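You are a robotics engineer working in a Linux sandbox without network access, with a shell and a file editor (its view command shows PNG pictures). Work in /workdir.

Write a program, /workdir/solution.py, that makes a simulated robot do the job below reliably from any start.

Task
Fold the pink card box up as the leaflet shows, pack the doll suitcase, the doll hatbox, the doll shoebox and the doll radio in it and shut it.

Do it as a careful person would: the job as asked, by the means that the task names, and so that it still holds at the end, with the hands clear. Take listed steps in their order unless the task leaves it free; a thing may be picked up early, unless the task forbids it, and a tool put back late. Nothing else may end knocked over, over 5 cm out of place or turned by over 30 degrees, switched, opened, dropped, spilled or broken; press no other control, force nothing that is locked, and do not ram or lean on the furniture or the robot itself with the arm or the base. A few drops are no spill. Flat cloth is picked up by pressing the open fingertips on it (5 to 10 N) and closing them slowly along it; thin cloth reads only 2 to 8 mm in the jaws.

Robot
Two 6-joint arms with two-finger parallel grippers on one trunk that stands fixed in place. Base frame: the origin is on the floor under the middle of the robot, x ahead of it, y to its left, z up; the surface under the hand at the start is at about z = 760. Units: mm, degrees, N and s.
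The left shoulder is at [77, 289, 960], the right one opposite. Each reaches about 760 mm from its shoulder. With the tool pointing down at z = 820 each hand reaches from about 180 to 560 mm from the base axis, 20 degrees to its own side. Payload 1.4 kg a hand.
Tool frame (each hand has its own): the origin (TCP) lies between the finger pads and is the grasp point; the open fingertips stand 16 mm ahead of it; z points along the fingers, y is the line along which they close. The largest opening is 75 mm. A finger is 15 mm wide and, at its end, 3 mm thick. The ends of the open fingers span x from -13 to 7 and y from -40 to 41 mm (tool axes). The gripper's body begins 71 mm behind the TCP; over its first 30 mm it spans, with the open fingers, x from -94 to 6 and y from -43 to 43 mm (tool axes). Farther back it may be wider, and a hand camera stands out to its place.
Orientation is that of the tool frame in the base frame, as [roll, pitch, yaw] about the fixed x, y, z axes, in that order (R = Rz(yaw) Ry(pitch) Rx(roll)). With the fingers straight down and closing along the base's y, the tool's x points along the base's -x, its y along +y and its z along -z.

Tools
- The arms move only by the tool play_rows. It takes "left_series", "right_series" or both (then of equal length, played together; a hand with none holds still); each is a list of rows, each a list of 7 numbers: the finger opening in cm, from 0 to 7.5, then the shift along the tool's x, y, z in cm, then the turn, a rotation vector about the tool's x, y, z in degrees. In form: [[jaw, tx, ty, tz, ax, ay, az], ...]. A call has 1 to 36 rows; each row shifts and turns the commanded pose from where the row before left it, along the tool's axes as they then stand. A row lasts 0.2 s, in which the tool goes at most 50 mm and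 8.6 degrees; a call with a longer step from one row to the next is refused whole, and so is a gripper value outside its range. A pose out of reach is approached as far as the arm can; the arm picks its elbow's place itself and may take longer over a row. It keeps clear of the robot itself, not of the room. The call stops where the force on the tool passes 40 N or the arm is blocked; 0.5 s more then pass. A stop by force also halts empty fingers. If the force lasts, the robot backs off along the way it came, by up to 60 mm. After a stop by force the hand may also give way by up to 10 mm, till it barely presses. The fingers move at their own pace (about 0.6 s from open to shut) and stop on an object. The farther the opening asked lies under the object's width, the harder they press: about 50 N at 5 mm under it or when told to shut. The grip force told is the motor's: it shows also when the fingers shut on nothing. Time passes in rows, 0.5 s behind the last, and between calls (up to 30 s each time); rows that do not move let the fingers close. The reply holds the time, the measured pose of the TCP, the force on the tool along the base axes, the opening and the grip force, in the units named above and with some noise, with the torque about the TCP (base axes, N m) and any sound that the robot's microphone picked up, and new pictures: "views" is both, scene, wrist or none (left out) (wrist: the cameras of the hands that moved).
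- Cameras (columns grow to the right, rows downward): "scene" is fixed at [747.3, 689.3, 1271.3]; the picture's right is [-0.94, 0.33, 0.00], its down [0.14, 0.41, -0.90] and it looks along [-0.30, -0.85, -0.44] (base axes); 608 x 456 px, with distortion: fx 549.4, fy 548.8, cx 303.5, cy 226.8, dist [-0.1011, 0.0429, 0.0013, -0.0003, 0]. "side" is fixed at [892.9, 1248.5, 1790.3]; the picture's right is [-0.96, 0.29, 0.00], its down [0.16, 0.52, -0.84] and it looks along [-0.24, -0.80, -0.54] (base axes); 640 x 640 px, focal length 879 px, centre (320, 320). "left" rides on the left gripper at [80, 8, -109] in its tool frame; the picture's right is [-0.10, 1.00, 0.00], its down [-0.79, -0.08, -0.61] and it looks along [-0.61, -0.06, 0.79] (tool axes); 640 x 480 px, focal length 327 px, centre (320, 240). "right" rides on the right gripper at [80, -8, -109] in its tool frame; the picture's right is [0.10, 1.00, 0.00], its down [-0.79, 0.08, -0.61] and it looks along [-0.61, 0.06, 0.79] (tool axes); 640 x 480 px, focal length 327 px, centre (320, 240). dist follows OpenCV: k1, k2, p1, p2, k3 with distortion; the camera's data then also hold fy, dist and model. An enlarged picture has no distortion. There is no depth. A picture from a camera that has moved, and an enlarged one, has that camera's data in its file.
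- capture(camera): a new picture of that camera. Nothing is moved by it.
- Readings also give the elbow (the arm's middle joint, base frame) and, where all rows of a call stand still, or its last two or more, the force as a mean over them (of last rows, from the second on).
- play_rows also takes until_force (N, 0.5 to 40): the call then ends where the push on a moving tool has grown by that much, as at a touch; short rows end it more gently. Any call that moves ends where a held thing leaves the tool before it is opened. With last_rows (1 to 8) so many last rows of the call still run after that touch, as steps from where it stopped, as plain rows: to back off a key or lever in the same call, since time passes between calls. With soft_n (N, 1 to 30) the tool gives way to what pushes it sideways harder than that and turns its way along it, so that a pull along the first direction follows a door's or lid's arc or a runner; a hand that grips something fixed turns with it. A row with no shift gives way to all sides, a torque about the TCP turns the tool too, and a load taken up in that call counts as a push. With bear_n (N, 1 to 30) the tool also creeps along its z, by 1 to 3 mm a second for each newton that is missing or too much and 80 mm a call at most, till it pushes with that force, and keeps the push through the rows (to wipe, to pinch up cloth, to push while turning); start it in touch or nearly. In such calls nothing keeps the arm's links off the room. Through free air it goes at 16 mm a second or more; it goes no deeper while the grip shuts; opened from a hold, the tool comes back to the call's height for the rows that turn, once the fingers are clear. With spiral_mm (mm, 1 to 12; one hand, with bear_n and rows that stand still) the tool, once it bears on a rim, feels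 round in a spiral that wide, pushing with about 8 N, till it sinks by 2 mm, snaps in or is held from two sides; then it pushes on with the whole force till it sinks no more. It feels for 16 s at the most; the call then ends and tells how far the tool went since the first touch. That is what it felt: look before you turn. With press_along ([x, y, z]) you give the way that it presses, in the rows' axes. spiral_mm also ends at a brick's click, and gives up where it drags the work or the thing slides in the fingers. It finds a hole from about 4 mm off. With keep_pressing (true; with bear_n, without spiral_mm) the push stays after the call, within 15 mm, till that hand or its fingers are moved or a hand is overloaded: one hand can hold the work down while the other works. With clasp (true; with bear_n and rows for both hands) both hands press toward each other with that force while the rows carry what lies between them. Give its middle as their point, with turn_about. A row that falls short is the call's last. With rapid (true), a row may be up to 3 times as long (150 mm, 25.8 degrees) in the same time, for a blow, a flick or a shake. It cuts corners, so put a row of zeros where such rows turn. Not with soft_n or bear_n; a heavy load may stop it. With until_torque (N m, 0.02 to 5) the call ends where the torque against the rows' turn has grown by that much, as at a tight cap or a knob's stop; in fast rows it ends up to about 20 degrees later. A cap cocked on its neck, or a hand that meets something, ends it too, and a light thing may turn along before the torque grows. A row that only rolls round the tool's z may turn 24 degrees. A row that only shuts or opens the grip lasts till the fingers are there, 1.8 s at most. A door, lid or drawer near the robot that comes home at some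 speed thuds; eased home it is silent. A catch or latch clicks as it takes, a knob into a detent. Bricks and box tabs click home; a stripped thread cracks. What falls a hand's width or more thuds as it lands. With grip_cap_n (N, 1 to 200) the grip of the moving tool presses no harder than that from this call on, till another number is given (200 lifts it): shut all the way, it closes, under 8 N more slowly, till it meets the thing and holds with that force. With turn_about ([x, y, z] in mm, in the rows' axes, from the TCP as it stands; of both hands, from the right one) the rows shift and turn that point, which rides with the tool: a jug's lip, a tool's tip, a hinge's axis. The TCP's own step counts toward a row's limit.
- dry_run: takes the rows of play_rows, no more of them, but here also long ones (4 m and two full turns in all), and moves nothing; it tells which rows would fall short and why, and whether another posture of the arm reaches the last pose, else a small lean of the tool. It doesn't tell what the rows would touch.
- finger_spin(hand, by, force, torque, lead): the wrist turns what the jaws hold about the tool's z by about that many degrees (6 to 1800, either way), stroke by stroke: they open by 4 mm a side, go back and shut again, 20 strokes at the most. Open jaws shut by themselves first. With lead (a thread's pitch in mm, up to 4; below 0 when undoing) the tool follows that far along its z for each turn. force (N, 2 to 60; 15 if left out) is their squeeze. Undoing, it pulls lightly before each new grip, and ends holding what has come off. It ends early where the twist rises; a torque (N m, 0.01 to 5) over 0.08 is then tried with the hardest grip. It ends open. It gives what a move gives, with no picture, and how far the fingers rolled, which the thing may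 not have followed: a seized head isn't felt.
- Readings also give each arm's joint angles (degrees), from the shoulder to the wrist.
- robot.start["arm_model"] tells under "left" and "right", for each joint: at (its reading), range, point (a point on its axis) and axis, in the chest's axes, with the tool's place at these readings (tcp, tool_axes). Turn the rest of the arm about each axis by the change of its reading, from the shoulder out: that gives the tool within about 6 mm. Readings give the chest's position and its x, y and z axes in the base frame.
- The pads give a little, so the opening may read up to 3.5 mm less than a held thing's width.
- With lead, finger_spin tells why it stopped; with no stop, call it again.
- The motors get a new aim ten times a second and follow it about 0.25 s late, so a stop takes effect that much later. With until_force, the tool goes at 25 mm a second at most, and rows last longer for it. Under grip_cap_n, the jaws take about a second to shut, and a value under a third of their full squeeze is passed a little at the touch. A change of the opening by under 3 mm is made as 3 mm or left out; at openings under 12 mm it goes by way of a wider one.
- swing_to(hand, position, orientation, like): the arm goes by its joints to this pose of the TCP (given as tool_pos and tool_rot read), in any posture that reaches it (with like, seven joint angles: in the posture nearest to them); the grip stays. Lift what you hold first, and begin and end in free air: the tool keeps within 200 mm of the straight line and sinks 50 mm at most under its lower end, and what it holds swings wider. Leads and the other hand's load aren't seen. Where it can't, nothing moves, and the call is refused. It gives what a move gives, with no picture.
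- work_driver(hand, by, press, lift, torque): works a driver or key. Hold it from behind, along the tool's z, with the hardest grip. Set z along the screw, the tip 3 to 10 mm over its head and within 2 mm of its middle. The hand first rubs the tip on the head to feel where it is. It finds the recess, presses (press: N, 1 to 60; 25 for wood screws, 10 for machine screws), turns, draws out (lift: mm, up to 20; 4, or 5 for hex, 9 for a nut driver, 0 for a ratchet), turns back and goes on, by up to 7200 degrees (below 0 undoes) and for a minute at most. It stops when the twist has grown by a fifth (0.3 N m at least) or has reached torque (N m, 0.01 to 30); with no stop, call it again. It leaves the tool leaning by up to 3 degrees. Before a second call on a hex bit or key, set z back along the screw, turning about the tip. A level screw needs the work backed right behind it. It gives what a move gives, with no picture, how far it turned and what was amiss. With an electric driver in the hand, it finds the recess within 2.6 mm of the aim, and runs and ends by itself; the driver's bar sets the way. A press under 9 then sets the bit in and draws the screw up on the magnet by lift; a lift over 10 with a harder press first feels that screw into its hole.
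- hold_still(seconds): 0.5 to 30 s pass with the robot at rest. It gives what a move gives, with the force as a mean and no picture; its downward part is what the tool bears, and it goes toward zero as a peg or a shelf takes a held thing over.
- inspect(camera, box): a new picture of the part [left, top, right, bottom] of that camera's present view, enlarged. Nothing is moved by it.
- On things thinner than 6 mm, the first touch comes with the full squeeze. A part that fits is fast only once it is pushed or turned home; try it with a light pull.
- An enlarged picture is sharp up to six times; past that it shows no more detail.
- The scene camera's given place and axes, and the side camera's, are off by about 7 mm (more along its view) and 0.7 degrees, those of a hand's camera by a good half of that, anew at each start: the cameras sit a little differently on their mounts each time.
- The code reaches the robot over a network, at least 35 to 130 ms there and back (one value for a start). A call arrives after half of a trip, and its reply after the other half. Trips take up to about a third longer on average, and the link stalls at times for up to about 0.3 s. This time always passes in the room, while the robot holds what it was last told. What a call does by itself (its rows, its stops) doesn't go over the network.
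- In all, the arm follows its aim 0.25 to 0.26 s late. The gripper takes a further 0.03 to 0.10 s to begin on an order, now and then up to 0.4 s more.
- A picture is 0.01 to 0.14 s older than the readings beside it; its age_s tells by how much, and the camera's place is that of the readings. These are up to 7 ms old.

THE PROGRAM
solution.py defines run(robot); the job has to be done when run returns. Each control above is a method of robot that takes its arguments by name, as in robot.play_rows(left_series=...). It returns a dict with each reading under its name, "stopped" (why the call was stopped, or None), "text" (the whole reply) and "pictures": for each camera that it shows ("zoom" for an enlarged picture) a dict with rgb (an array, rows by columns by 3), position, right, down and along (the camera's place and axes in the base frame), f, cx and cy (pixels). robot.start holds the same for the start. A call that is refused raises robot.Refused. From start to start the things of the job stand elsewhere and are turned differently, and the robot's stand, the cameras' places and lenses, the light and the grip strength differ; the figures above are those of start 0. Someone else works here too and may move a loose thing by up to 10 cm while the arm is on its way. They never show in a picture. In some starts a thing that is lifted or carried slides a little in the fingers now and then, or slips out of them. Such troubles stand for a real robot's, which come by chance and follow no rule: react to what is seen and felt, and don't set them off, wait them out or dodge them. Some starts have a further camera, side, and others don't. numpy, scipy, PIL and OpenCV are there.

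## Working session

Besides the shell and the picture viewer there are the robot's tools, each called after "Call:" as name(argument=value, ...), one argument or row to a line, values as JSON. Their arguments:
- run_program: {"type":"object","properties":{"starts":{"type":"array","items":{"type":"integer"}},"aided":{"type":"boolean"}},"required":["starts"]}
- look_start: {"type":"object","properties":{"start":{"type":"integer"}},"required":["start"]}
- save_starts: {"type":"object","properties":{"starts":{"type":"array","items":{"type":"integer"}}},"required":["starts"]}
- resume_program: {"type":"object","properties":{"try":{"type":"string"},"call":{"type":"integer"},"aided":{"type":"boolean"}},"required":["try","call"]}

Start 0 reads:
t: 0.0
left_tool_pos: [316.1, 105.3, 973.5]
left_tool_rot: [-179.5, 0.1, 179.9]
left_contact_force: [-0.8, 0.2, -0.5]
left_ft_torque: [-0.02, 0.03, 0.03]
left_grip_width: 75.1
left_finger_force: 0.0
left_joint angles: [32.8, 18.6, 0.0, 84.4, 76.7, 89.6, 32.7]
left_elbow: [147.1, 243.9, 1210.0]
right_tool_pos: [330.7, -213.1, 972.7]
right_tool_rot: [179.7, -0.2, -180.0]
right_contact_force: [-0.2, -0.1, -0.7]
right_ft_torque: [0.04, 0.03, 0.03]
right_grip_width: 75.1
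right_finger_force: 0.0
right_joint angles: [15.2, 12.0, 0.0, 93.0, 75.1, 89.6, 15.3]
right_elbow: [132.1, -279.9, 1217.8]
chest position: [0.1, 0.0, 960.2]
chest axes: [[1.0, 0.0, 0.0], [0.0, 1.0, 0.0], [0.0, 0.0, 1.0]]
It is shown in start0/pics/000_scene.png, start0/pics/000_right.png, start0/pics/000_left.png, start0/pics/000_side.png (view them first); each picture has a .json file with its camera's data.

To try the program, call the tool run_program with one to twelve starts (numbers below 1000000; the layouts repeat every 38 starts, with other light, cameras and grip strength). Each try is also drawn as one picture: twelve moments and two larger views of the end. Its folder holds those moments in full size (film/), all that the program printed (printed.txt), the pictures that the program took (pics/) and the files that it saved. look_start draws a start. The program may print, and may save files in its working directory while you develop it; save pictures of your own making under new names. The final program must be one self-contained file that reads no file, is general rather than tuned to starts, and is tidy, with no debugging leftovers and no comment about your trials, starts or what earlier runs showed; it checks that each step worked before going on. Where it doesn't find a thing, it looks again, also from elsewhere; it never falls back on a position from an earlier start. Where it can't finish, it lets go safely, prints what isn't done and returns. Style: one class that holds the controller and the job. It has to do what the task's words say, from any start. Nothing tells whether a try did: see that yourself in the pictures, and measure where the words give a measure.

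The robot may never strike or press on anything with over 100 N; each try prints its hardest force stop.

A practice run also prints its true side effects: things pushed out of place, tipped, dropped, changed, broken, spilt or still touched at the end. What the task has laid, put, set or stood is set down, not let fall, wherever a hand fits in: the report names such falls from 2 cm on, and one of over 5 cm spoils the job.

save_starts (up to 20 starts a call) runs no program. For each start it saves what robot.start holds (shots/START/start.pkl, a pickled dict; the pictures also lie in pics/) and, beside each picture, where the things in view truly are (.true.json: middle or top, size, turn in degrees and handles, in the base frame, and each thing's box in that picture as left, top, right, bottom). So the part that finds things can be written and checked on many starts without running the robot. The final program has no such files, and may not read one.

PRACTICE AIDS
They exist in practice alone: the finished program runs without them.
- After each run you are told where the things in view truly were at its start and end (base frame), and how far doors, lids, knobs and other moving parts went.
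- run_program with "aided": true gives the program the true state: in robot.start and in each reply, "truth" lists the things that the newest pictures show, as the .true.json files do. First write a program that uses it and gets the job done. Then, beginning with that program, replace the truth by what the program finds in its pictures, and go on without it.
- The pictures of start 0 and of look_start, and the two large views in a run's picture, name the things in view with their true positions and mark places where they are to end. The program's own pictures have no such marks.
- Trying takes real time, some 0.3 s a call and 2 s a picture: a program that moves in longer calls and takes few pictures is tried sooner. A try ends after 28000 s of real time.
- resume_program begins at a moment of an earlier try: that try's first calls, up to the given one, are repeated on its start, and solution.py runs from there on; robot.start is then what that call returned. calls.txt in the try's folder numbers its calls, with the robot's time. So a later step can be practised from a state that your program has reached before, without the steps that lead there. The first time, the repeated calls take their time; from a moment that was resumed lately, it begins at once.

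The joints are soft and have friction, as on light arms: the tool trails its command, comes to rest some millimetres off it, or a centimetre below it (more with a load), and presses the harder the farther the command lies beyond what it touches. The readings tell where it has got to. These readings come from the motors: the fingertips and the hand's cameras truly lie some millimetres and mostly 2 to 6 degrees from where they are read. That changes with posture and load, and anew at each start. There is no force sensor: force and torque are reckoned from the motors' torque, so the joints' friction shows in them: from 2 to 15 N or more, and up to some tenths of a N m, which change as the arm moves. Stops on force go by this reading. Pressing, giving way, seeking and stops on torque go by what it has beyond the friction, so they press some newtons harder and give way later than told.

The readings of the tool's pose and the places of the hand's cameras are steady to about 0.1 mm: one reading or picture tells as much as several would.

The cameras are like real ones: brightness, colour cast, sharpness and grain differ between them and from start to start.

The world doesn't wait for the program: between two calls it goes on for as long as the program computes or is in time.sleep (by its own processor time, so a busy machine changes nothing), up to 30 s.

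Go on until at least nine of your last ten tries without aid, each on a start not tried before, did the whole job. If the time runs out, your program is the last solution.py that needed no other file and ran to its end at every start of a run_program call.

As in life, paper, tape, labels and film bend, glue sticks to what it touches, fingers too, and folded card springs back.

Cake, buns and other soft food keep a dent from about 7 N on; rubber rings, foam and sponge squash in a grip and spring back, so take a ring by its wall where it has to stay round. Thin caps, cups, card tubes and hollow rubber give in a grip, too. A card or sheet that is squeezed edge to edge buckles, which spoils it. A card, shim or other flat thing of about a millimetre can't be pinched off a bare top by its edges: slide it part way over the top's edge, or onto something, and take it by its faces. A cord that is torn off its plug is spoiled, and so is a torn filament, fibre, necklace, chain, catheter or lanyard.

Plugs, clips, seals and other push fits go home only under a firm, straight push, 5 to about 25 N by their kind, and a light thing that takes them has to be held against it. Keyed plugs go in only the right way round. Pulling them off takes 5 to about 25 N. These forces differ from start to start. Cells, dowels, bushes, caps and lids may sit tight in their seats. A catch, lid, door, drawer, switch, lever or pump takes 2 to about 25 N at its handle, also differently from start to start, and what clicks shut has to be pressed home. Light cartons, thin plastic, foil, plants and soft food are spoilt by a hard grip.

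```bash
cd /workdir; ls -laR . | head -60; nproc; free -g; python3 -V; for f in start0/pics/*.json; do echo $f; cat $f; echo; done
```

```text
.:
total 16
drwxr-xr-x  4 agent agent 4096 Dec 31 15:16 .
drwxr-xr-x 22 root  root  4096 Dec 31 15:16 ..
drwxr-xr-x  2 agent agent 4096 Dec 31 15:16 pics
drwxr-xr-x  3 agent agent 4096 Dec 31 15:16 start0

./pics:
total 8
drwxr-xr-x 2 agent agent 4096 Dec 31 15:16 .
drwxr-xr-x 4 agent agent 4096 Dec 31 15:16 ..

./start0:
total 12
drwxr-xr-x 3 agent agent 4096 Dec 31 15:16 .
drwxr-xr-x 4 agent agent 4096 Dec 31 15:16 ..
drwxr-xr-x 2 agent agent 4096 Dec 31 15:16 pics

./start0/pics:
total 1888
drwxr-xr-x 2 agent agent   4096 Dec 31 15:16 .
drwxr-xr-x 3 agent agent   4096 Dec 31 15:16 ..
-rw-r--r-- 1 agent agent    198 Jan  1  1970 000_left.json
-rw-r--r-- 1 agent agent 419390 Jan  1  1970 000_left.png
-rw-r--r-- 1 agent agent    197 Jan  1  1970 000_right.json
-rw-r--r-- 1 agent agent 507431 Jan  1  1970 000_right.png
-rw-r--r-- 1 agent agent    272 Jan  1  1970 000_scene.json
-rw-r--r-- 1 agent agent 414831 Jan  1  1970 000_scene.png
-rw-r--r-- 1 agent agent    196 Jan  1  1970 000_side.json
-rw-r--r-- 1 agent agent 559364 Jan  1  1970 000_side.png
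2
               total        used        free      shared  buff/cache   available
Mem:               3           0           3           0           0           3
Swap:              0           0           0
Python 3.13.15
start0/pics/000_left.json
{"position": [234.9, 114.1, 1082.4], "right": [0.1005, 0.9949, -0.0093], "down": [0.7854, -0.0737, 0.6146], "along": [0.6107, -0.0691, -0.7888], "f": 327.4, "cx": 320.0, "cy": 240.0, "age_s": 0.124}
start0/pics/000_right.json
{"position": [251.1, -220.6, 1083.0], "right": [-0.0958, 0.9954, 0.0056], "down": [0.7894, 0.0726, 0.6096], "along": [0.6063, 0.0628, -0.7927], "f": 327.4, "cx": 320.0, "cy": 240.0, "age_s": 0.102}
start0/pics/000_scene.json
{"position": [747.3, 689.3, 1271.3], "right": [-0.944, 0.33, 0.0], "down": [0.1448, 0.4142, -0.8986], "along": [-0.2966, -0.8483, -0.4388], "f": 549.4, "cx": 303.5, "cy": 226.8, "fy": 548.8, "dist": [-0.1011, 0.0429, 0.0013, -0.0003, 0], "model": "radial", "age_s": 0.123}
start0/pics/000_side.json
{"position": [892.9, 1248.5, 1790.3], "right": [-0.9578, 0.2875, 0.0], "down": [0.1562, 0.5205, -0.8394], "along": [-0.2413, -0.804, -0.5435], "f": 879.2, "cx": 320.0, "cy": 320.0, "age_s": 0.099}
```

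View /workdir/start0/pics/000_scene.png

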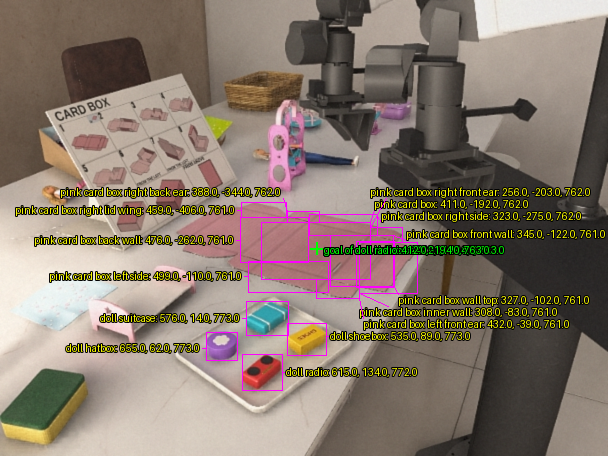

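View /workdir/start0/pics/000_right.png

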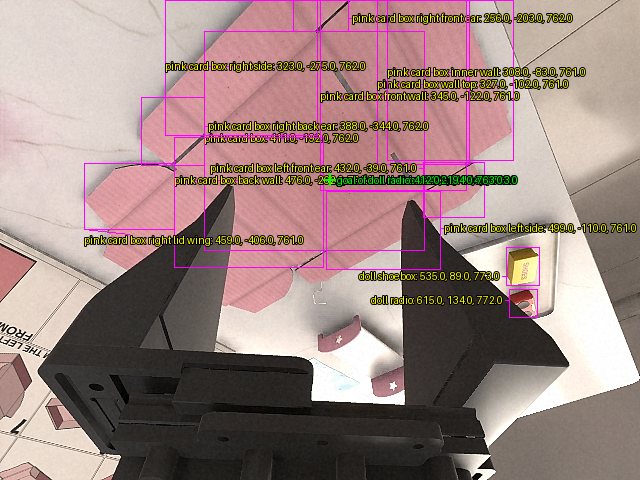

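View /workdir/start0/pics/000_left.png

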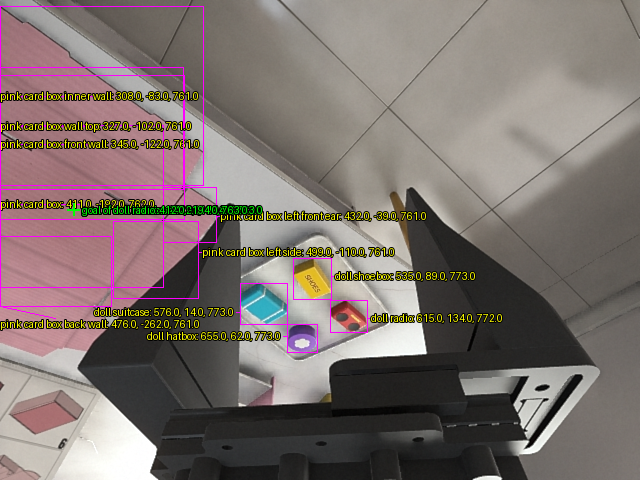

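View /workdir/start0/pics/000_side.png

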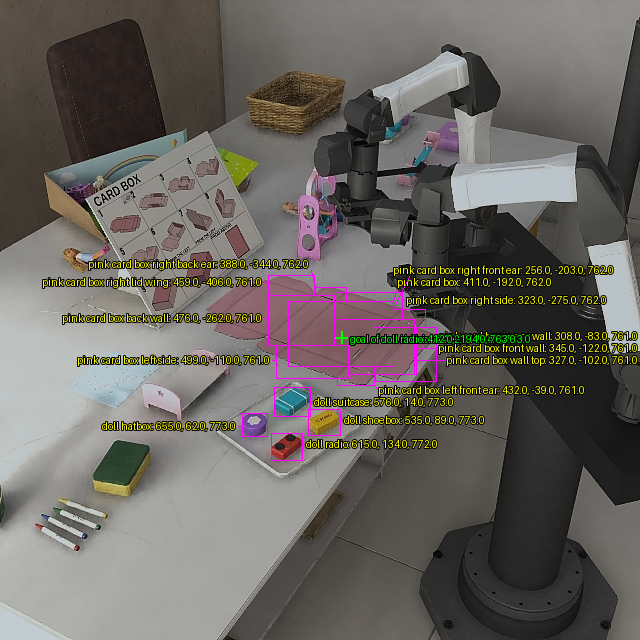

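Call:
save_starts(
  starts=[0,1,2,3,4,5,6,7,8,9,10,11,12,13,14,15,16,17,18,19],
)

```text
shots/0: start.pkl, pics/000_scene.true.json, pics/000_right.true.json, pics/000_left.true.json, pics/000_side.true.json
shots/1: start.pkl, pics/000_scene.true.json, pics/000_right.true.json, pics/000_left.true.json, pics/000_side.true.json
shots/2: start.pkl, pics/000_scene.true.json, pics/000_right.true.json, pics/000_left.true.json, pics/000_side.true.json
shots/3: start.pkl, pics/000_scene.true.json, pics/000_right.true.json, pics/000_left.true.json, pics/000_side.true.json
shots/4: start.pkl, pics/000_scene.true.json, pics/000_right.true.json, pics/000_left.true.json, pics/000_side.true.json
shots/5: start.pkl, pics/000_scene.true.json, pics/000_right.true.json, pics/000_left.true.json, pics/000_side.true.json
shots/6: start.pkl, pics/000_scene.true.json, pics/000_right.true.json, pics/000_left.true.json, pics/000_side.true.json
shots/7: start.pkl, pics/000_scene.true.json, pics/000_right.true.json, pics/000_left.true.json, pics/000_side.true.json
shots/8: start.pkl, pics/000_scene.true.json, pics/000_right.true.json, pics/000_left.true.json, pics/000_side.true.json
shots/9: start.pkl, pics/000_scene.true.json, pics/000_right.true.json, pics/000_left.true.json, pics/000_side.true.json
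shots/10: start.pkl, pics/000_scene.true.json, pics/000_right.true.json, pics/000_left.true.json, pics/000_side.true.json
shots/11: start.pkl, pics/000_scene.true.json, pics/000_right.true.json, pics/000_left.true.json, pics/000_side.true.json
shots/12: start.pkl, pics/000_scene.true.json, pics/000_right.true.json, pics/000_left.true.json, pics/000_side.true.json
shots/13: start.pkl, pics/000_scene.true.json, pics/000_right.true.json, pics/000_left.true.json, pics/000_side.true.json
shots/14: start.pkl, pics/000_scene.true.json, pics/000_right.true.json, pics/000_left.true.json, pics/000_side.true.json
shots/15: start.pkl, pics/000_scene.true.json, pics/000_right.true.json, pics/000_left.true.json, pics/000_side.true.json
shots/16: start.pkl, pics/000_scene.true.json, pics/000_right.true.json, pics/000_left.true.json, pics/000_side.true.json
shots/17: start.pkl, pics/000_scene.true.json, pics/000_right.true.json, pics/000_left.true.json, pics/000_side.true.json
shots/18: start.pkl, pics/000_scene.true.json, pics/000_right.true.json, pics/000_left.true.json, pics/000_side.true.json
shots/19: start.pkl, pics/000_scene.true.json, pics/000_right.true.json, pics/000_left.true.json, pics/000_side.true.json
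```

Call:
save_starts(
  starts=[20,21,22,23,24,25,26,27,28,29,30,31,32,33,34,35,36,37],
)

```text
shots/20: start.pkl, pics/000_scene.true.json, pics/000_right.true.json, pics/000_left.true.json, pics/000_side.true.json
shots/21: start.pkl, pics/000_scene.true.json, pics/000_right.true.json, pics/000_left.true.json, pics/000_side.true.json
shots/22: start.pkl, pics/000_scene.true.json, pics/000_right.true.json, pics/000_left.true.json, pics/000_side.true.json
shots/23: start.pkl, pics/000_scene.true.json, pics/000_right.true.json, pics/000_left.true.json, pics/000_side.true.json
shots/24: start.pkl, pics/000_scene.true.json, pics/000_right.true.json, pics/000_left.true.json, pics/000_side.true.json
shots/25: start.pkl, pics/000_scene.true.json, pics/000_right.true.json, pics/000_left.true.json, pics/000_side.true.json
shots/26: start.pkl, pics/000_scene.true.json, pics/000_right.true.json, pics/000_left.true.json, pics/000_side.true.json
shots/27: start.pkl, pics/000_scene.true.json, pics/000_right.true.json, pics/000_left.true.json, pics/000_side.true.json
shots/28: start.pkl, pics/000_scene.true.json, pics/000_right.true.json, pics/000_left.true.json, pics/000_side.true.json
shots/29: start.pkl, pics/000_scene.true.json, pics/000_right.true.json, pics/000_left.true.json, pics/000_side.true.json
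shots/30: start.pkl, pics/000_scene.true.json, pics/000_right.true.json, pics/000_left.true.json, pics/000_side.true.json
shots/31: start.pkl, pics/000_scene.true.json, pics/000_right.true.json, pics/000_left.true.json, pics/000_side.true.json
shots/32: start.pkl, pics/000_scene.true.json, pics/000_right.true.json, pics/000_left.true.json, pics/000_side.true.json
shots/33: start.pkl, pics/000_scene.true.json, pics/000_right.true.json, pics/000_left.true.json, pics/000_side.true.json
shots/34: start.pkl, pics/000_scene.true.json, pics/000_right.true.json, pics/000_left.true.json, pics/000_side.true.json
shots/35: start.pkl, pics/000_scene.true.json, pics/000_right.true.json, pics/000_left.true.json, pics/000_side.true.json
shots/36: start.pkl, pics/000_scene.true.json, pics/000_right.true.json, pics/000_left.true.json, pics/000_side.true.json
shots/37: start.pkl, pics/000_scene.true.json, pics/000_right.true.json, pics/000_left.true.json, pics/000_side.true.json
```

```bash
cd /workdir; ls shots/0 shots/0/pics; cat shots/0/pics/000_scene.true.json; echo; python3 -c "
import pickle
d=pickle.load(open('shots/0/start.pkl','rb'))
for k,v in d.items():
    if k=='pictures':
        for c,p in v.items(): print(c,{a:(b.shape if hasattr(b,'shape') else b) for a,b in p.items()})
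    else: print(k,':',v)
"
```

```text
shots/0:
pics
start.pkl

shots/0/pics:
000_left.json
000_left.png
000_left.true.json
000_right.json
000_right.png
000_right.true.json
000_scene.json
000_scene.png
000_scene.true.json
000_side.json
000_side.png
000_side.true.json
{"time_s": 0.0, "things": [{"name": "pink card box", "centre": [411.0, -192.0, 762.0], "size": [193.0, 143.0, 3.0], "yaw": -137.0, "tilt": 0, "foot_top_z": [760.0, 763.0], "box": [261, 222, 370, 279]}, {"name": "doll suitcase", "centre": [576.0, 14.0, 773.0], "size": [60.0, 48.0, 18.0], "yaw": 33.0, "tilt": 0, "foot_top_z": [764.0, 782.0], "box": [246, 301, 288, 335]}, {"name": "pink card box inside", "top": [412.0, -194.0, 763.0], "size": [166.0, 106.0], "yaw": -137.0}, {"name": "doll hatbox", "centre": [655.0, 62.0, 773.0], "size": [44.0, 44.0, 18.0], "yaw": 29.0, "tilt": 0, "foot_top_z": [764.0, 782.0], "box": [206, 332, 237, 360]}, {"name": "doll shoebox", "centre": [535.0, 89.0, 773.0], "size": [50.0, 30.0, 18.0], "yaw": 22.0, "tilt": 0, "foot_top_z": [764.0, 782.0], "box": [287, 323, 326, 355]}, {"name": "doll radio", "centre": [615.0, 134.0, 772.0], "size": [52.0, 30.0, 17.0], "yaw": 35.0, "tilt": 0, "foot_top_z": [764.0, 781.0], "box": [242, 354, 282, 390]}, {"name": "pink card box right side", "centre": [323.0, -275.0, 762.0], "moves": "turns", "axis": [-0.68, 0.73, 0.0], "pivot": [340.0, -258.0, 762.0], "now": 0.0, "shut_open": [90.0, 0.0], "box": [309, 214, 377, 235]}, {"name": "pink card box right front ear", "centre": [256.0, -203.0, 762.0], "handles": [[244.0, -184.0, 762.0]], "moves": "turns", "axis": [0.73, 0.68, 0.0], "pivot": [276.0, -225.0, 762.0], "now": 0.0, "shut_open": [90.0, 0.0], "box": [370, 227, 402, 242]}, {"name": "pink card box front wall", "centre": [345.0, -122.0, 761.0], "moves":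 "turns", "axis": [0.73, 0.68, 0.0], "pivot": [362.0, -140.0, 762.0], "now": -0.0, "shut_open": [90.0, 0.0], "box": [330, 235, 393, 286]}, {"name": "pink card box wall top", "centre": [327.0, -102.0, 761.0], "moves": "turns", "axis": [0.73, 0.68, 0.0], "pivot": [329.0, -105.0, 761.0], "now": 0.0, "shut_open": [90.0, 0.0], "box": [356, 241, 394, 287]}, {"name": "pink card box inner wall", "centre": [308.0, -83.0, 761.0], "handles": [[298.0, -71.0, 761.0]], "moves": "turns", "axis": [0.73, 0.68, 0.0], "pivot": [325.0, -100.0, 761.0], "now": 0.0, "shut_open": [90.0, 0.0], "box": [359, 242, 417, 293]}, {"name": "pink card box right back ear", "centre": [388.0, -344.0, 762.0], "handles": [[405.0, -356.0, 762.0]], "moves": "turns", "axis": [-0.73, -0.68, 0.0], "pivot": [369.0, -325.0, 762.0], "now": 0.0, "shut_open": [90.0, 0.0], "box": [287, 211, 319, 222]}, {"name": "pink card box back wall", "centre": [476.0, -262.0, 761.0], "moves": "turns", "axis": [-0.73, -0.68, 0.0], "pivot": [460.0, -245.0, 761.0], "now": -0.0, "shut_open": [90.0, 0.0], "box": [240, 217, 308, 262]}, {"name": "pink card box left front ear", "centre": [432.0, -39.0, 761.0], "handles": [[410.0, -29.0, 761.0]], "moves": "turns", "axis": [0.73, 0.68, 0.0], "pivot": [453.0, -60.0, 761.0], "now": -0.0, "shut_open": [90.0, 0.0], "box": [316, 279, 359, 298]}, {"name": "pink card box left side", "centre": [499.0, -110.0, 761.0], "moves": "turns", "axis": [0.68, -0.73, 0.0], "pivot": [481.0, -127.0, 761.0], "now": 0.0, "shut_open": [90.0, 0.0], "box": [248, 261, 328, 292]}, {"name": "pink card box right lid wing", "centre": [459.0, -406.0, 761.0], "handles": [[457.0, -423.0, 761.0]], "moves": "turns", "axis": [-0.68, 0.73, 0.0], "pivot": [471.0, -391.0, 761.0], "now": 0.0, "shut_open": [90.0, 0.0], "box": [241, 202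, 286, 217]}]}
stopped : None
text : t: 0.0
left_tool_pos: [316.1, 105.3, 973.5]
left_tool_rot: [-179.5, 0.1, 179.9]
left_contact_force: [-0.8, 0.2, -0.5]
left_ft_torque: [-0.02, 0.03, 0.03]
left_grip_width: 75.1
left_finger_force: 0.0
left_joint angles: [32.8, 18.6, 0.0, 84.4, 76.7, 89.6, 32.7]
left_elbow: [147.1, 243.9, 1210.0]
right_tool_pos: [330.7, -213.1, 972.7]
right_tool_rot: [179.7, -0.2, -180.0]
right_contact_force: [-0.2, -0.1, -0.7]
right_ft_torque: [0.04, 0.03, 0.03]
right_grip_width: 75.1
right_finger_force: 0.0
right_joint angles: [15.2, 12.0, 0.0, 93.0, 75.1, 89.6, 15.3]
right_elbow: [132.1, -279.9, 1217.8]
chest position: [0.1, 0.0, 960.2]
chest axes: [[1.0, 0.0, 0.0], [0.0, 1.0, 0.0], [0.0, 0.0, 1.0]]
t : 0.0
left_tool_pos : [316.1, 105.3, 973.5]
left_tool_rot : [-179.5, 0.1, 179.9]
left_contact_force : [-0.8, 0.2, -0.5]
left_ft_torque : [-0.02, 0.03, 0.03]
left_grip_width : 75.1
left_finger_force : 0.0
left_joint angles : [32.8, 18.6, 0.0, 84.4, 76.7, 89.6, 32.7]
left_elbow : [147.1, 243.9, 1210.0]
right_tool_pos : [330.7, -213.1, 972.7]
right_tool_rot : [179.7, -0.2, -180.0]
right_contact_force : [-0.2, -0.1, -0.7]
right_ft_torque : [0.04, 0.03, 0.03]
right_grip_width : 75.1
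right_finger_force : 0.0
right_joint angles : [15.2, 12.0, 0.0, 93.0, 75.1, 89.6, 15.3]
right_elbow : [132.1, -279.9, 1217.8]
chest position : [0.1, 0.0, 960.2]
chest axes : [[1.0, 0.0, 0.0], [0.0, 1.0, 0.0], [0.0, 0.0, 1.0]]
scene {'position': (3,), 'right': (3,), 'down': (3,), 'along': (3,), 'f': 549.4, 'cx': 303.5, 'cy': 226.8, 'fy': 548.8, 'dist': (5,), 'model': 'radial', 'age_s': 0.123, 'rgb': (456, 608, 3)}
right {'position': (3,), 'right': (3,), 'down': (3,), 'along': (3,), 'f': 327.4, 'cx': 320.0, 'cy': 240.0, 'age_s': 0.102, 'rgb': (480, 640, 3)}
left {'position': (3,), 'right': (3,), 'down': (3,), 'along': (3,), 'f': 327.4, 'cx': 320.0, 'cy': 240.0, 'age_s': 0.124, 'rgb': (480, 640, 3)}
side {'position': (3,), 'right': (3,), 'down': (3,), 'along': (3,), 'f': 879.2, 'cx': 320.0, 'cy': 320.0, 'age_s': 0.099, 'rgb': (640, 640, 3)}
arm_model : {'left': {'at': [32.81, 18.55, 0.0, 84.36, 76.71, 89.63, 32.74], 'range': [[-148.0, 173.0], [-88.0, 118.0], [0.0, 0.0], [2.0, 175.0], [-88.0, 88.0], [2.0, 178.0], [-118.0, 118.0]], 'point': [[60.0, 300.0, -40.9], [76.8, 289.1, 0.0], [76.8, 289.1, 0.0], [147.4, 243.6, 250.3], [359.4, 107.0, 254.0], [393.0, 85.3, 180.3], [359.9, 106.4, 144.7]], 'axis': [[0.0, 0.0, -1.0], [0.5419, 0.8405, 0.0], [0.0, 0.0, 0.0], [0.5419, 0.8405, 0.0], [0.5419, 0.8405, 0.0], [0.8405, -0.5419, 0.0065], [-0.0019, 0.009, 1.0]], 'slides': [False, False, False, False, False, False, False], 'tcp': [316.1, 105.3, 13.6], 'tool_axes': [[-1.0, 0.0013, -0.002], [0.0013, 1.0, -0.009], [0.0019, -0.009, -1.0]]}, 'right': {'at': [15.25, 12.03, 0.0, 92.95, 75.15, 89.62, 15.27], 'range': [[-148.0, 173.0], [-88.0, 118.0], [0.0, 0.0], [2.0, 175.0], [-88.0, 88.0], [2.0, 178.0], [-118.0, 118.0]], 'point': [[60.0, -300.0, -40.9], [79.3, -294.7, 0.0], [79.3, -294.7, 0.0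], [132.4, -280.2, 258.2], [375.7, -213.9, 252.8], [413.6, -203.6, 178.7], [375.4, -213.8, 143.5]], 'axis': [[0.0, 0.0, 1.0], [-0.263, 0.9648, 0.0], [0.0, 0.0, 0.0], [-0.263, 0.9648, 0.0], [-0.263, 0.9648, 0.0], [-0.9648, -0.263, 0.0024], [-0.004, 0.0058, -1.0]], 'slides': [False, False, False, False, False, False, False], 'tcp': [330.9, -213.0, 12.7], 'tool_axes': [[-1.0, 0.0004, 0.004], [0.0005, 1.0, 0.0058], [-0.004, 0.0058, -1.0]]}}
```

```bash
cd /workdir; python3 -c "
import json,glob,pickle,numpy as np
for s in range(38):
    T={}
    for f in glob.glob(f'shots/{s}/pics/*.true.json'):
        for t in json.load(open(f))['things']: T[t['name']]=t
    d=pickle.load(open(f'shots/{s}/start.pkl','rb'))
    b=T['pink card box']
    print(s,b['centre'],b['size'],b['yaw'],'side' in d['pictures'],[ (n[5:9],T[n]['centre'][:2],T[n]['yaw']) for n in ['doll suitcase','doll hatbox','doll shoebox','doll radio'] if n in T], np.round(d['pictures']['scene']['position']))
"
python3 -c "
from PIL import Image
ims=[Image.open(f'/workdir/shots/{s}/pics/000_scene.png') for s in range(9)]
W=Image.new('RGB',(608*3,456*3))
for i,im in enumerate(ims): W.paste(im,((i%3)*608,(i//3)*456))
W.save('/workdir/m1.png')
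"
```

```text
0 [411.0, -192.0, 762.0] [193.0, 143.0, 3.0] -137.0 True [('suit', [576.0, 14.0], 33.0), ('hatb', [655.0, 62.0], 29.0), ('shoe', [535.0, 89.0], 22.0), ('radi', [615.0, 134.0], 35.0)] [ 747.  689. 1271.]
1 [334.0, -171.0, 761.0] [193.0, 143.0, 3.0] -148.0 True [('suit', [623.0, 39.0], 140.0), ('hatb', [555.0, 101.0], 136.0), ('shoe', [563.0, -22.0], 129.0), ('radi', [497.0, 42.0], 142.0)] [ 756. 1147. 1283.]
2 [350.0, -290.0, 761.0] [193.0, 143.0, 3.0] -108.0 True [('suit', [606.0, -34.0], 121.0), ('hatb', [562.0, 46.0], 117.0), ('shoe', [530.0, -73.0], 110.0), ('radi', [488.0, 10.0], 123.0)] [ 785.  678. 1310.]
3 [504.0, -202.0, 761.0] [193.0, 143.0, 3.0] -94.0 True [('suit', [458.0, 75.0], 60.0), ('hatb', [506.0, 153.0], 56.0), ('shoe', [387.0, 123.0], 49.0), ('radi', [438.0, 199.0], 62.0)] [ 289.  780. 1110.]
4 [373.0, -109.0, 761.0] [193.0, 143.0, 3.0] -152.0 True [('suit', [570.0, 189.0], -129.0), ('hatb', [511.0, 119.0], -133.0), ('shoe', [634.0, 131.0], -140.0), ('radi', [571.0, 63.0], -127.0)] [ 948.  640. 1251.]
5 [416.0, -180.0, 761.0] [193.0, 143.0, 3.0] -61.0 True [('suit', [409.0, 121.0], 2.0), ('hatb', [501.0, 121.0], -2.0), ('shoe', [413.0, 207.0], -9.0), ('radi', [505.0, 203.0], 4.0)] [ 353. -806. 1236.]
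6 [282.0, -190.0, 761.0] [193.0, 143.0, 3.0] -137.0 True [('suit', [439.0, 26.0], -46.0), ('hatb', [501.0, -41.0], -50.0), ('shoe', [505.0, 82.0], -57.0), ('radi', [564.0, 11.0], -44.0)] [ 680.  826. 1134.]
7 [313.0, -193.0, 761.0] [193.0, 143.0, 3.0] -148.0 True [('suit', [494.0, 13.0], 49.0), ('hatb', [555.0, 81.0], 45.0), ('shoe', [432.0, 74.0], 38.0), ('radi', [497.0, 139.0], 51.0)] [ 893. 1109. 1238.]
8 [286.0, -273.0, 761.0] [193.0, 143.0, 3.0] -123.0 True [('suit', [527.0, -52.0], 66.0), ('hatb', [567.0, 31.0], 62.0), ('shoe', [451.0, -11.0], 55.0), ('radi', [495.0, 70.0], 68.0)] [ 816.  718. 1095.]
9 [283.0, -105.0, 761.0] [193.0, 143.0, 3.0] -130.0 True [('suit', [558.0, 211.0], -136.0), ('hatb', [491.0, 149.0], -140.0), ('shoe', [614.0, 145.0], -147.0), ('radi', [543.0, 86.0], -134.0)] [1091. 1022. 1134.]
10 [468.0, -182.0, 761.0] [193.0, 143.0, 3.0] -91.0 True [('suit', [510.0, 119.0], 105.0), ('hatb', [490.0, 209.0], 101.0), ('shoe', [426.0, 103.0], 94.0), ('radi', [409.0, 194.0], 107.0)] [ 435. -824. 1186.]
11 [263.0, -173.0, 761.0] [193.0, 143.0, 3.0] -161.0 True [('suit', [465.0, 8.0], 46.0), ('hatb', [531.0, 72.0], 42.0), ('shoe', [407.0, 71.0], 35.0), ('radi', [476.0, 133.0], 48.0)] [ 723.  722. 1299.]
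12 [400.0, -126.0, 761.0] [193.0, 143.0, 3.0] -142.0 True [('suit', [666.0, 217.0], -141.0), ('hatb', [594.0, 160.0], -145.0), ('shoe', [716.0, 147.0], -152.0), ('radi', [641.0, 93.0], -139.0)] [ 776.  826. 1152.]
13 [301.0, -158.0, 761.0] [193.0, 143.0, 3.0] -128.0 True [('suit', [543.0, 121.0], 148.0), ('hatb', [466.0, 171.0], 144.0), ('shoe', [493.0, 51.0], 137.0), ('radi', [418.0, 104.0], 150.0)] [ 717.  788. 1278.]
14 [317.0, -146.0, 761.0] [193.0, 143.0, 3.0] -124.0 True [('suit', [542.0, 194.0], -109.0), ('hatb', [509.0, 108.0], -113.0), ('shoe', [621.0, 160.0], -120.0), ('radi', [584.0, 75.0], -107.0)] [ 579.  908. 1256.]
15 [370.0, -212.0, 761.0] [193.0, 143.0, 3.0] -112.0 True [('suit', [651.0, 198.0], -125.0), ('hatb', [596.0, 124.0], -129.0), ('shoe', [718.0, 143.0], -136.0), ('radi', [659.0, 72.0], -123.0)] [1036. 1060. 1391.]
16 [486.0, -212.0, 761.0] [193.0, 143.0, 3.0] -103.0 True [('suit', [535.0, 246.0], -158.0), ('hatb', [449.0, 215.0], -162.0), ('shoe', [561.0, 164.0], -169.0), ('radi', [474.0, 137.0], -156.0)] [  -0. -742. 1131.]
17 [260.0, -195.0, 761.0] [193.0, 143.0, 3.0] -134.0 True [('suit', [528.0, 33.0], 80.0), ('hatb', [546.0, 123.0], 76.0), ('shoe', [444.0, 54.0], 69.0), ('radi', [467.0, 143.0], 82.0)] [ 630.  831. 1167.]
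18 [280.0, -192.0, 761.0] [193.0, 143.0, 3.0] -135.0 True [('suit', [634.0, 100.0], 164.0), ('hatb', [547.0, 129.0], 160.0), ('shoe', [604.0, 20.0], 153.0), ('radi', [518.0, 52.0], 166.0)] [ 957.  645. 1090.]
19 [339.0, -216.0, 761.0] [193.0, 143.0, 3.0] -120.0 True [('suit', [564.0, 72.0], -44.0), ('hatb', [628.0, 6.0], -48.0), ('shoe', [628.0, 129.0], -55.0), ('radi', [689.0, 61.0], -42.0)] [ 851.  801. 1118.]
20 [492.0, -173.0, 761.0] [193.0, 143.0, 3.0] -115.0 True [('suit', [424.0, 80.0], 13.0), ('hatb', [514.0, 99.0], 9.0), ('shoe', [410.0, 165.0], 2.0), ('radi', [501.0, 180.0], 15.0)] [ 256.  735. 1118.]
21 [315.0, -245.0, 761.0] [193.0, 143.0, 3.0] -159.0 True [('suit', [469.0, 117.0], -125.0), ('hatb', [414.0, 43.0], -129.0), ('shoe', [536.0, 63.0], -136.0), ('radi', [478.0, -8.0], -123.0)] [ 675.  686. 1183.]
22 [421.0, -183.0, 761.0] [193.0, 143.0, 3.0] -120.0 True [('suit', [630.0, 100.0], -37.0), ('hatb', [702.0, 43.0], -41.0), ('shoe', [686.0, 165.0], -48.0), ('radi', [756.0, 104.0], -35.0)] [1036.  722. 1260.]
23 [280.0, -190.0, 761.0] [193.0, 143.0, 3.0] -115.0 True [('suit', [483.0, 164.0], -121.0), ('hatb', [433.0, 86.0], -125.0), ('shoe', [553.0, 115.0], -132.0), ('radi', [501.0, 39.0], -119.0)] [ 777.  686. 1074.]
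24 [368.0, -271.0, 761.0] [193.0, 143.0, 3.0] -128.0 True [('suit', [544.0, -11.0], 2.0), ('hatb', [636.0, -10.0], -2.0), ('shoe', [547.0, 75.0], -9.0), ('radi', [639.0, 72.0], 4.0)] [1106. 1041. 1131.]
25 [397.0, -119.0, 761.0] [193.0, 143.0, 3.0] -125.0 True [('suit', [655.0, 205.0], 163.0), ('hatb', [569.0, 235.0], 159.0), ('shoe', [624.0, 125.0], 152.0), ('radi', [539.0, 158.0], 165.0)] [ 976.  762. 1084.]
26 [280.0, -182.0, 761.0] [193.0, 143.0, 3.0] -124.0 True [('suit', [559.0, 60.0], 35.0), ('hatb', [636.0, 110.0], 31.0), ('shoe', [515.0, 134.0], 24.0), ('radi', [595.0, 181.0], 37.0)] [ 774.  790. 1280.]
27 [437.0, -169.0, 761.0] [193.0, 143.0, 3.0] -111.0 True [('suit', [415.0, 80.0], 9.0), ('hatb', [506.0, 93.0], 5.0), ('shoe', [407.0, 166.0], -2.0), ('radi', [498.0, 174.0], 11.0)] [ 308. -834. 1335.]
28 [363.0, -168.0, 761.0] [193.0, 143.0, 3.0] -147.0 True [('suit', [476.0, 64.0], -31.0), ('hatb', [554.0, 15.0], -35.0), ('shoe', [525.0, 135.0], -42.0), ('radi', [601.0, 82.0], -29.0)] [ 818.  801. 1093.]
29 [470.0, -185.0, 761.0] [193.0, 143.0, 3.0] -109.0 True [('suit', [383.0, 170.0], -60.0), ('hatb', [427.0, 89.0], -64.0), ('shoe', [461.0, 207.0], -71.0), ('radi', [501.0, 124.0], -58.0)] [ 200.  761. 1132.]
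30 [444.0, -160.0, 761.0] [193.0, 143.0, 3.0] -127.0 True [('suit', [667.0, 185.0], -129.0), ('hatb', [607.0, 116.0], -133.0), ('shoe', [730.0, 126.0], -140.0), ('radi', [666.0, 59.0], -127.0)] [ 828.  850. 1342.]
31 [358.0, -167.0, 761.0] [193.0, 143.0, 3.0] -118.0 True [('suit', [623.0, 66.0], 138.0), ('hatb', [557.0, 130.0], 134.0), ('shoe', [562.0, 6.0], 127.0), ('radi', [498.0, 73.0], 140.0)] [ 460.  758. 1114.]
32 [381.0, -39.0, 761.0] [193.0, 143.0, 3.0] -135.0 True [('suit', [628.0, 265.0], -140.0), ('hatb', [556.0, 209.0], -144.0), ('shoe', [678.0, 195.0], -151.0), ('radi', [603.0, 142.0], -138.0)] [ 978.  759. 1169.]
33 [340.0, -101.0, 761.0] [193.0, 143.0, 3.0] -162.0 True [('suit', [494.0, 196.0], -100.0), ('hatb', [475.0, 107.0], -104.0), ('shoe', [577.0, 175.0], -111.0), ('radi', [554.0, 86.0], -98.0)] [ 704.  897. 1071.]
34 [370.0, -38.0, 761.0] [193.0, 143.0, 3.0] -139.0 True [('suit', [594.0, 218.0], -151.0), ('hatb', [512.0, 175.0], -155.0), ('shoe', [631.0, 140.0], -162.0), ('radi', [547.0, 101.0], -149.0)] [ 771.  823. 1161.]
35 [376.0, -203.0, 761.0] [193.0, 143.0, 3.0] -151.0 True [('suit', [615.0, 62.0], -179.0), ('hatb', [523.0, 62.0], 177.0), ('shoe', [611.0, -24.0], 170.0), ('radi', [519.0, -20.0], -177.0)] [ 770.  763. 1278.]
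36 [443.0, -229.0, 761.0] [193.0, 143.0, 3.0] -67.0 True [('suit', [432.0, 169.0], 168.0), ('hatb', [343.0, 190.0], 164.0), ('shoe', [410.0, 86.0], 157.0), ('radi', [321.0, 111.0], 170.0)] [  92. -840. 1164.]
37 [338.0, -160.0, 761.0] [193.0, 143.0, 3.0] -134.0 True [('suit', [472.0, 157.0], -112.0), ('hatb', [436.0, 72.0], -116.0), ('shoe', [550.0, 120.0], -123.0), ('radi', [510.0, 37.0], -110.0)] [ 575.  854. 1229.]
```

View /workdir/m1.png

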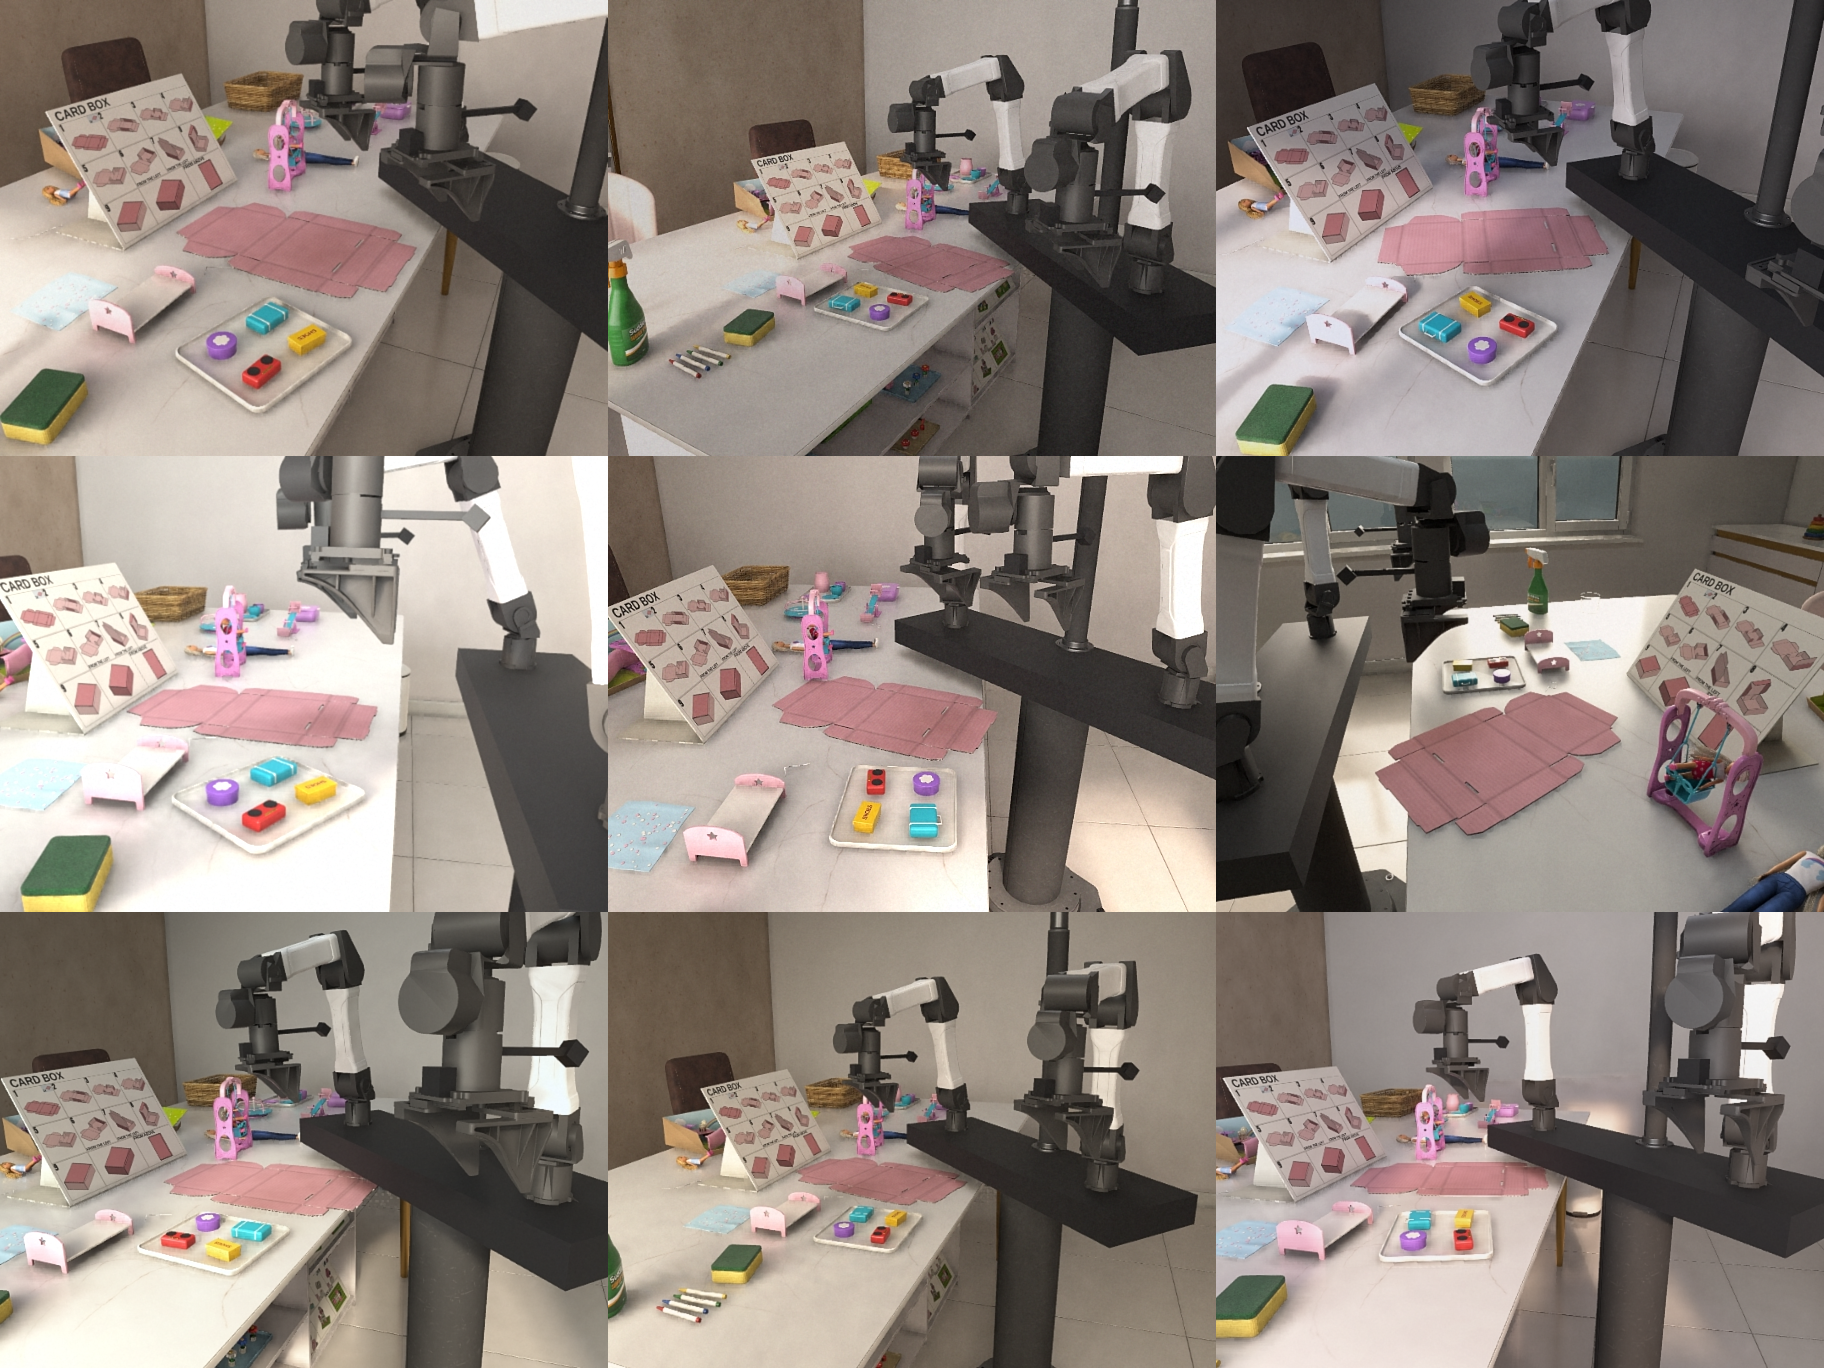

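```bash
cd /workdir; cat > solution.py <<'EOF'
import json, numpy as np
from PIL import Image
def run(robot):
    print(robot.start.keys())
    for t in robot.start.get('truth',[]): print(t)
    print([a for a in dir(robot) if not a.startswith('__')])
    for i,(c,b) in enumerate([('scene',[390,110,608,290]),('scene',[440,110,550,200]),('scene',[500,130,608,230]),('scene',[410,150,520,250]),('scene',[440,200,570,300]),('scene',[150,230,410,390]),('right',[0,0,640,480])]):
        r=robot.inspect(camera=c,box=b)
        print(r['text'], r['pictures'].keys(), r['pictures']['zoom']['rgb'].shape)
        Image.fromarray(r['pictures']['zoom']['rgb']).save(f'z{i}.png')
    for t in r.get('truth',[]): print(t)
EOF
```

```text
(no output)
```

Call:
run_program(
  starts=[5],
  aided=true,
)

```text
start 5: the program ran to its end; ended at 1 s after 7 calls; force stops 0; side effects: none; picture: runs/003_start5/film.png
truly, at the start (base frame, mm): pink card box middle [416.0, -180.0, 761.0], turned -61.0 degrees; doll suitcase middle [409.0, 121.0, 773.0], turned 2.0 degrees; pink card box inside top [418.0, -179.0, 763.0], turned -61.0 degrees; doll hatbox middle [501.0, 121.0, 773.0], turned -2.0 degrees; doll shoebox middle [413.0, 207.0, 773.0], turned -9.0 degrees; doll radio middle [505.0, 203.0, 772.0], turned 4.0 degrees; pink card box left front ear middle [273.0, -120.0, 761.0], turned to -0.0 degrees (shut 90.0, open 0.0); pink card box left side middle [359.0, -74.0, 761.0], turned to 0.0 degrees (shut 90.0, open 0.0); pink card box front wall middle [332.0, -225.0, 761.0], turned to -0.0 degrees (shut 90.0, open 0.0); pink card box wall top middle [308.0, -239.0, 761.0], turned to -0.0 degrees (shut 90.0, open 0.0); pink card box inner wall middle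 [284.0, -251.0, 761.0], turned to -0.0 degrees (shut 90.0, open 0.0); pink card box left back ear middle [442.0, -28.0, 761.0], turned to 0.0 degrees (shut 90.0, open 0.0); pink card box back wall middle [500.0, -134.0, 761.0], turned to -0.0 degrees (shut 90.0, open 0.0); pink card box right front ear middle [388.0, -332.0, 761.0], turned to -0.0 degrees (shut 90.0, open 0.0); pink card box right side middle [474.0, -286.0, 761.0], turned to 0.0 degrees (shut 90.0, open 0.0); pink card box left lid wing middle [530.0, 8.0, 761.0], turned to 0.0 degrees (shut 90.0, open 0.0)
truly, at the end (base frame, mm): pink card box middle [416.0, -180.0, 761.0], turned -61.0 degrees; doll suitcase middle [409.0, 121.0, 773.0], turned 2.0 degrees; pink card box inside top [418.0, -179.0, 763.0], turned -61.0 degrees; doll hatbox middle [501.0, 121.0, 773.0], turned -2.0 degrees; doll shoebox middle [413.0, 207.0, 773.0], turned -9.0 degrees; doll radio middle [505.0, 203.0, 772.0], turned 4.0 degrees; pink card box left front ear middle [273.0, -120.0, 761.0], turned to -0.0 degrees (shut 90.0, open 0.0); pink card box left side middle [359.0, -74.0, 761.0], turned to 0.0 degrees (shut 90.0, open 0.0); pink card box front wall middle [332.0, -225.0, 761.0], turned to -0.0 degrees (shut 90.0, open 0.0); pink card box wall top middle [308.0, -239.0, 761.0], turned to -0.0 degrees (shut 90.0, open 0.0); pink card box inner wall middle [284.0, -251.0, 761.0], turned to -0.0 degrees (shut 90.0, open 0.0); pink card box left back ear middle [442.0, -28.0, 761.0], turned to 0.0 degrees (shut 90.0, open 0.0); pink card box back wall middle [500.0, -134.0, 761.0], turned to -0.0 degrees (shut 90.0, open 0.0); pink card box right front ear middle [388.0, -332.0, 761.0], turned to -0.0 degrees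 (shut 90.0, open 0.0); pink card box right side middle [474.0, -286.0, 761.0], turned to 0.0 degrees (shut 90.0, open 0.0); pink card box left lid wing middle [530.0, 8.0, 761.0], turned to 0.0 degrees (shut 90.0, open 0.0)
truly, parts that move: pink card box left front ear turns from 90 (shut) to 0 (open) degrees: -0 at the start, -0 to -0 on the way, -0 at the end; pink card box left side turns from 90 (shut) to 0 (open) degrees: 0 at the start, 0 to 0 on the way, 0 at the end; pink card box front wall turns from 90 (shut) to 0 (open) degrees: -0 at the start, -0 to -0 on the way, -0 at the end; pink card box wall top turns from 90 (shut) to 0 (open) degrees: -0 at the start, -0 to -0 on the way, -0 at the end; pink card box inner wall turns from 90 (shut) to 0 (open) degrees: -0 at the start, -0 to -0 on the way, -0 at the end; pink card box left back ear turns from 90 (shut) to 0 (open) degrees: 0 at the start, 0 to 0 on the way, 0 at the end; pink card box back wall turns from 90 (shut) to 0 (open) degrees: -0 at the start, -0 to -0 on the way, -0 at the end; pink card box right front ear turns from 90 (shut) to 0 (open) degrees: -0 at the start, -0 to -0 on the way, -0 at the end
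'yaw': -61.0}
{'name': 'doll hatbox', 'centre': [501.0, 121.0, 773.0], 'size': [44.0, 44.0, 18.0], 'yaw': -2.0, 'tilt': 0, 'foot_top_z': [764.0, 782.0]}
{'name': 'doll shoebox', 'centre': [413.0, 207.0, 773.0], 'size': [50.0, 30.0, 18.0], 'yaw': -9.0, 'tilt': 0, 'foot_top_z': [764.0, 782.0]}
{'name': 'doll radio', 'centre': [505.0, 203.0, 772.0], 'size': [52.0, 30.0, 17.0], 'yaw': 4.0, 'tilt': 0, 'foot_top_z': [764.0, 781.0]}
{'name': 'pink card box left front ear', 'centre': [273.0, -120.0, 761.0], 'handles': [[258.0, -140.0, 761.0]], 'moves': 'turns', 'axis': [-0.48, 0.88, 0.0], 'pivot': [298.0, -106.0, 761.0], 'now': -0.0, 'shut_open': [90.0, 0.0]}
{'name': 'pink card box left side', 'centre': [359.0, -74.0, 761.0], 'moves': 'turns', 'axis': [0.88, 0.48, 0.0], 'pivot': [370.0, -95.0, 761.0], 'now': 0.0, 'shut_open': [90.0, 0.0]}
{'name': 'pink card box front wall', 'centre': [332.0, -225.0, 761.0], 'moves': 'turns', 'axis': [-0.48, 0.88, 0.0], 'pivot': [353.0, -214.0, 761.0], 'now': -0.0, 'shut_open': [90.0, 0.0]}
{'name': 'pink card box wall top', 'centre': [308.0, -239.0, 761.0], 'moves': 'turns', 'axis': [-0.48, 0.88, 0.0], 'pivot': [311.0, -237.0, 761.0], 'now': -0.0, 'shut_open': [90.0, 0.0]}
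{'name': 'pink card box inner wall', 'centre': [284.0, -251.0, 761.0], 'handles': [[271.0, -259.0, 761.0]], 'moves': 'turns', 'axis': [-0.48, 0.88, 0.0], 'pivot': [305.0, -240.0, 761.0], 'now': -0.0, 'shut_open': [90.0, 0.0]}
{'name': 'pink card box left back ear', 'centre': [442.0, -28.0, 761.0], 'handles': [[465.0, -27.0, 761.0]], 'moves': 'turns', 'axis': [0.48, -0.88, 0.0], 'pivot': [418.0, -41.0, 761.0], 'now': 0.0, 'shut_open': [90.0, 0.0]}
{'name': 'pink card box back wall', 'centre': [500.0, -134.0, 761.0], 'moves': 'turns', 'axis': [0.48, -0.88, 0.0], 'pivot': [479.0, -145.0, 761.0], 'now': -0.0, 'shut_open': [90.0, 0.0]}
{'name': 'pink card box right front ear', 'centre': [388.0, -332.0, 761.0], 'handles': [[366.0, -339.0, 761.0]], 'moves': 'turns', 'axis': [-0.48, 0.88, 0.0], 'pivot': [414.0, -319.0, 761.0], 'now': -0.0, 'shut_open': [90.0, 0.0]}
{'name': 'pink card box right side', 'centre': [474.0, -286.0, 761.0], 'moves': 'turns', 'axis': [-0.88, -0.48, 0.0], 'pivot': [462.0, -264.0, 761.0], 'now': 0.0, 'shut_open': [90.0, 0.0]}
{'name': 'pink card box left lid wing', 'centre': [530.0, 8.0, 761.0], 'handles': [[533.0, 25.0, 761.0]], 'moves': 'turns', 'axis': [0.88, 0.48, 0.0], 'pivot': [536.0, -10.0, 761.0], 'now': 0.0, 'shut_open': [90.0, 0.0]}
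```

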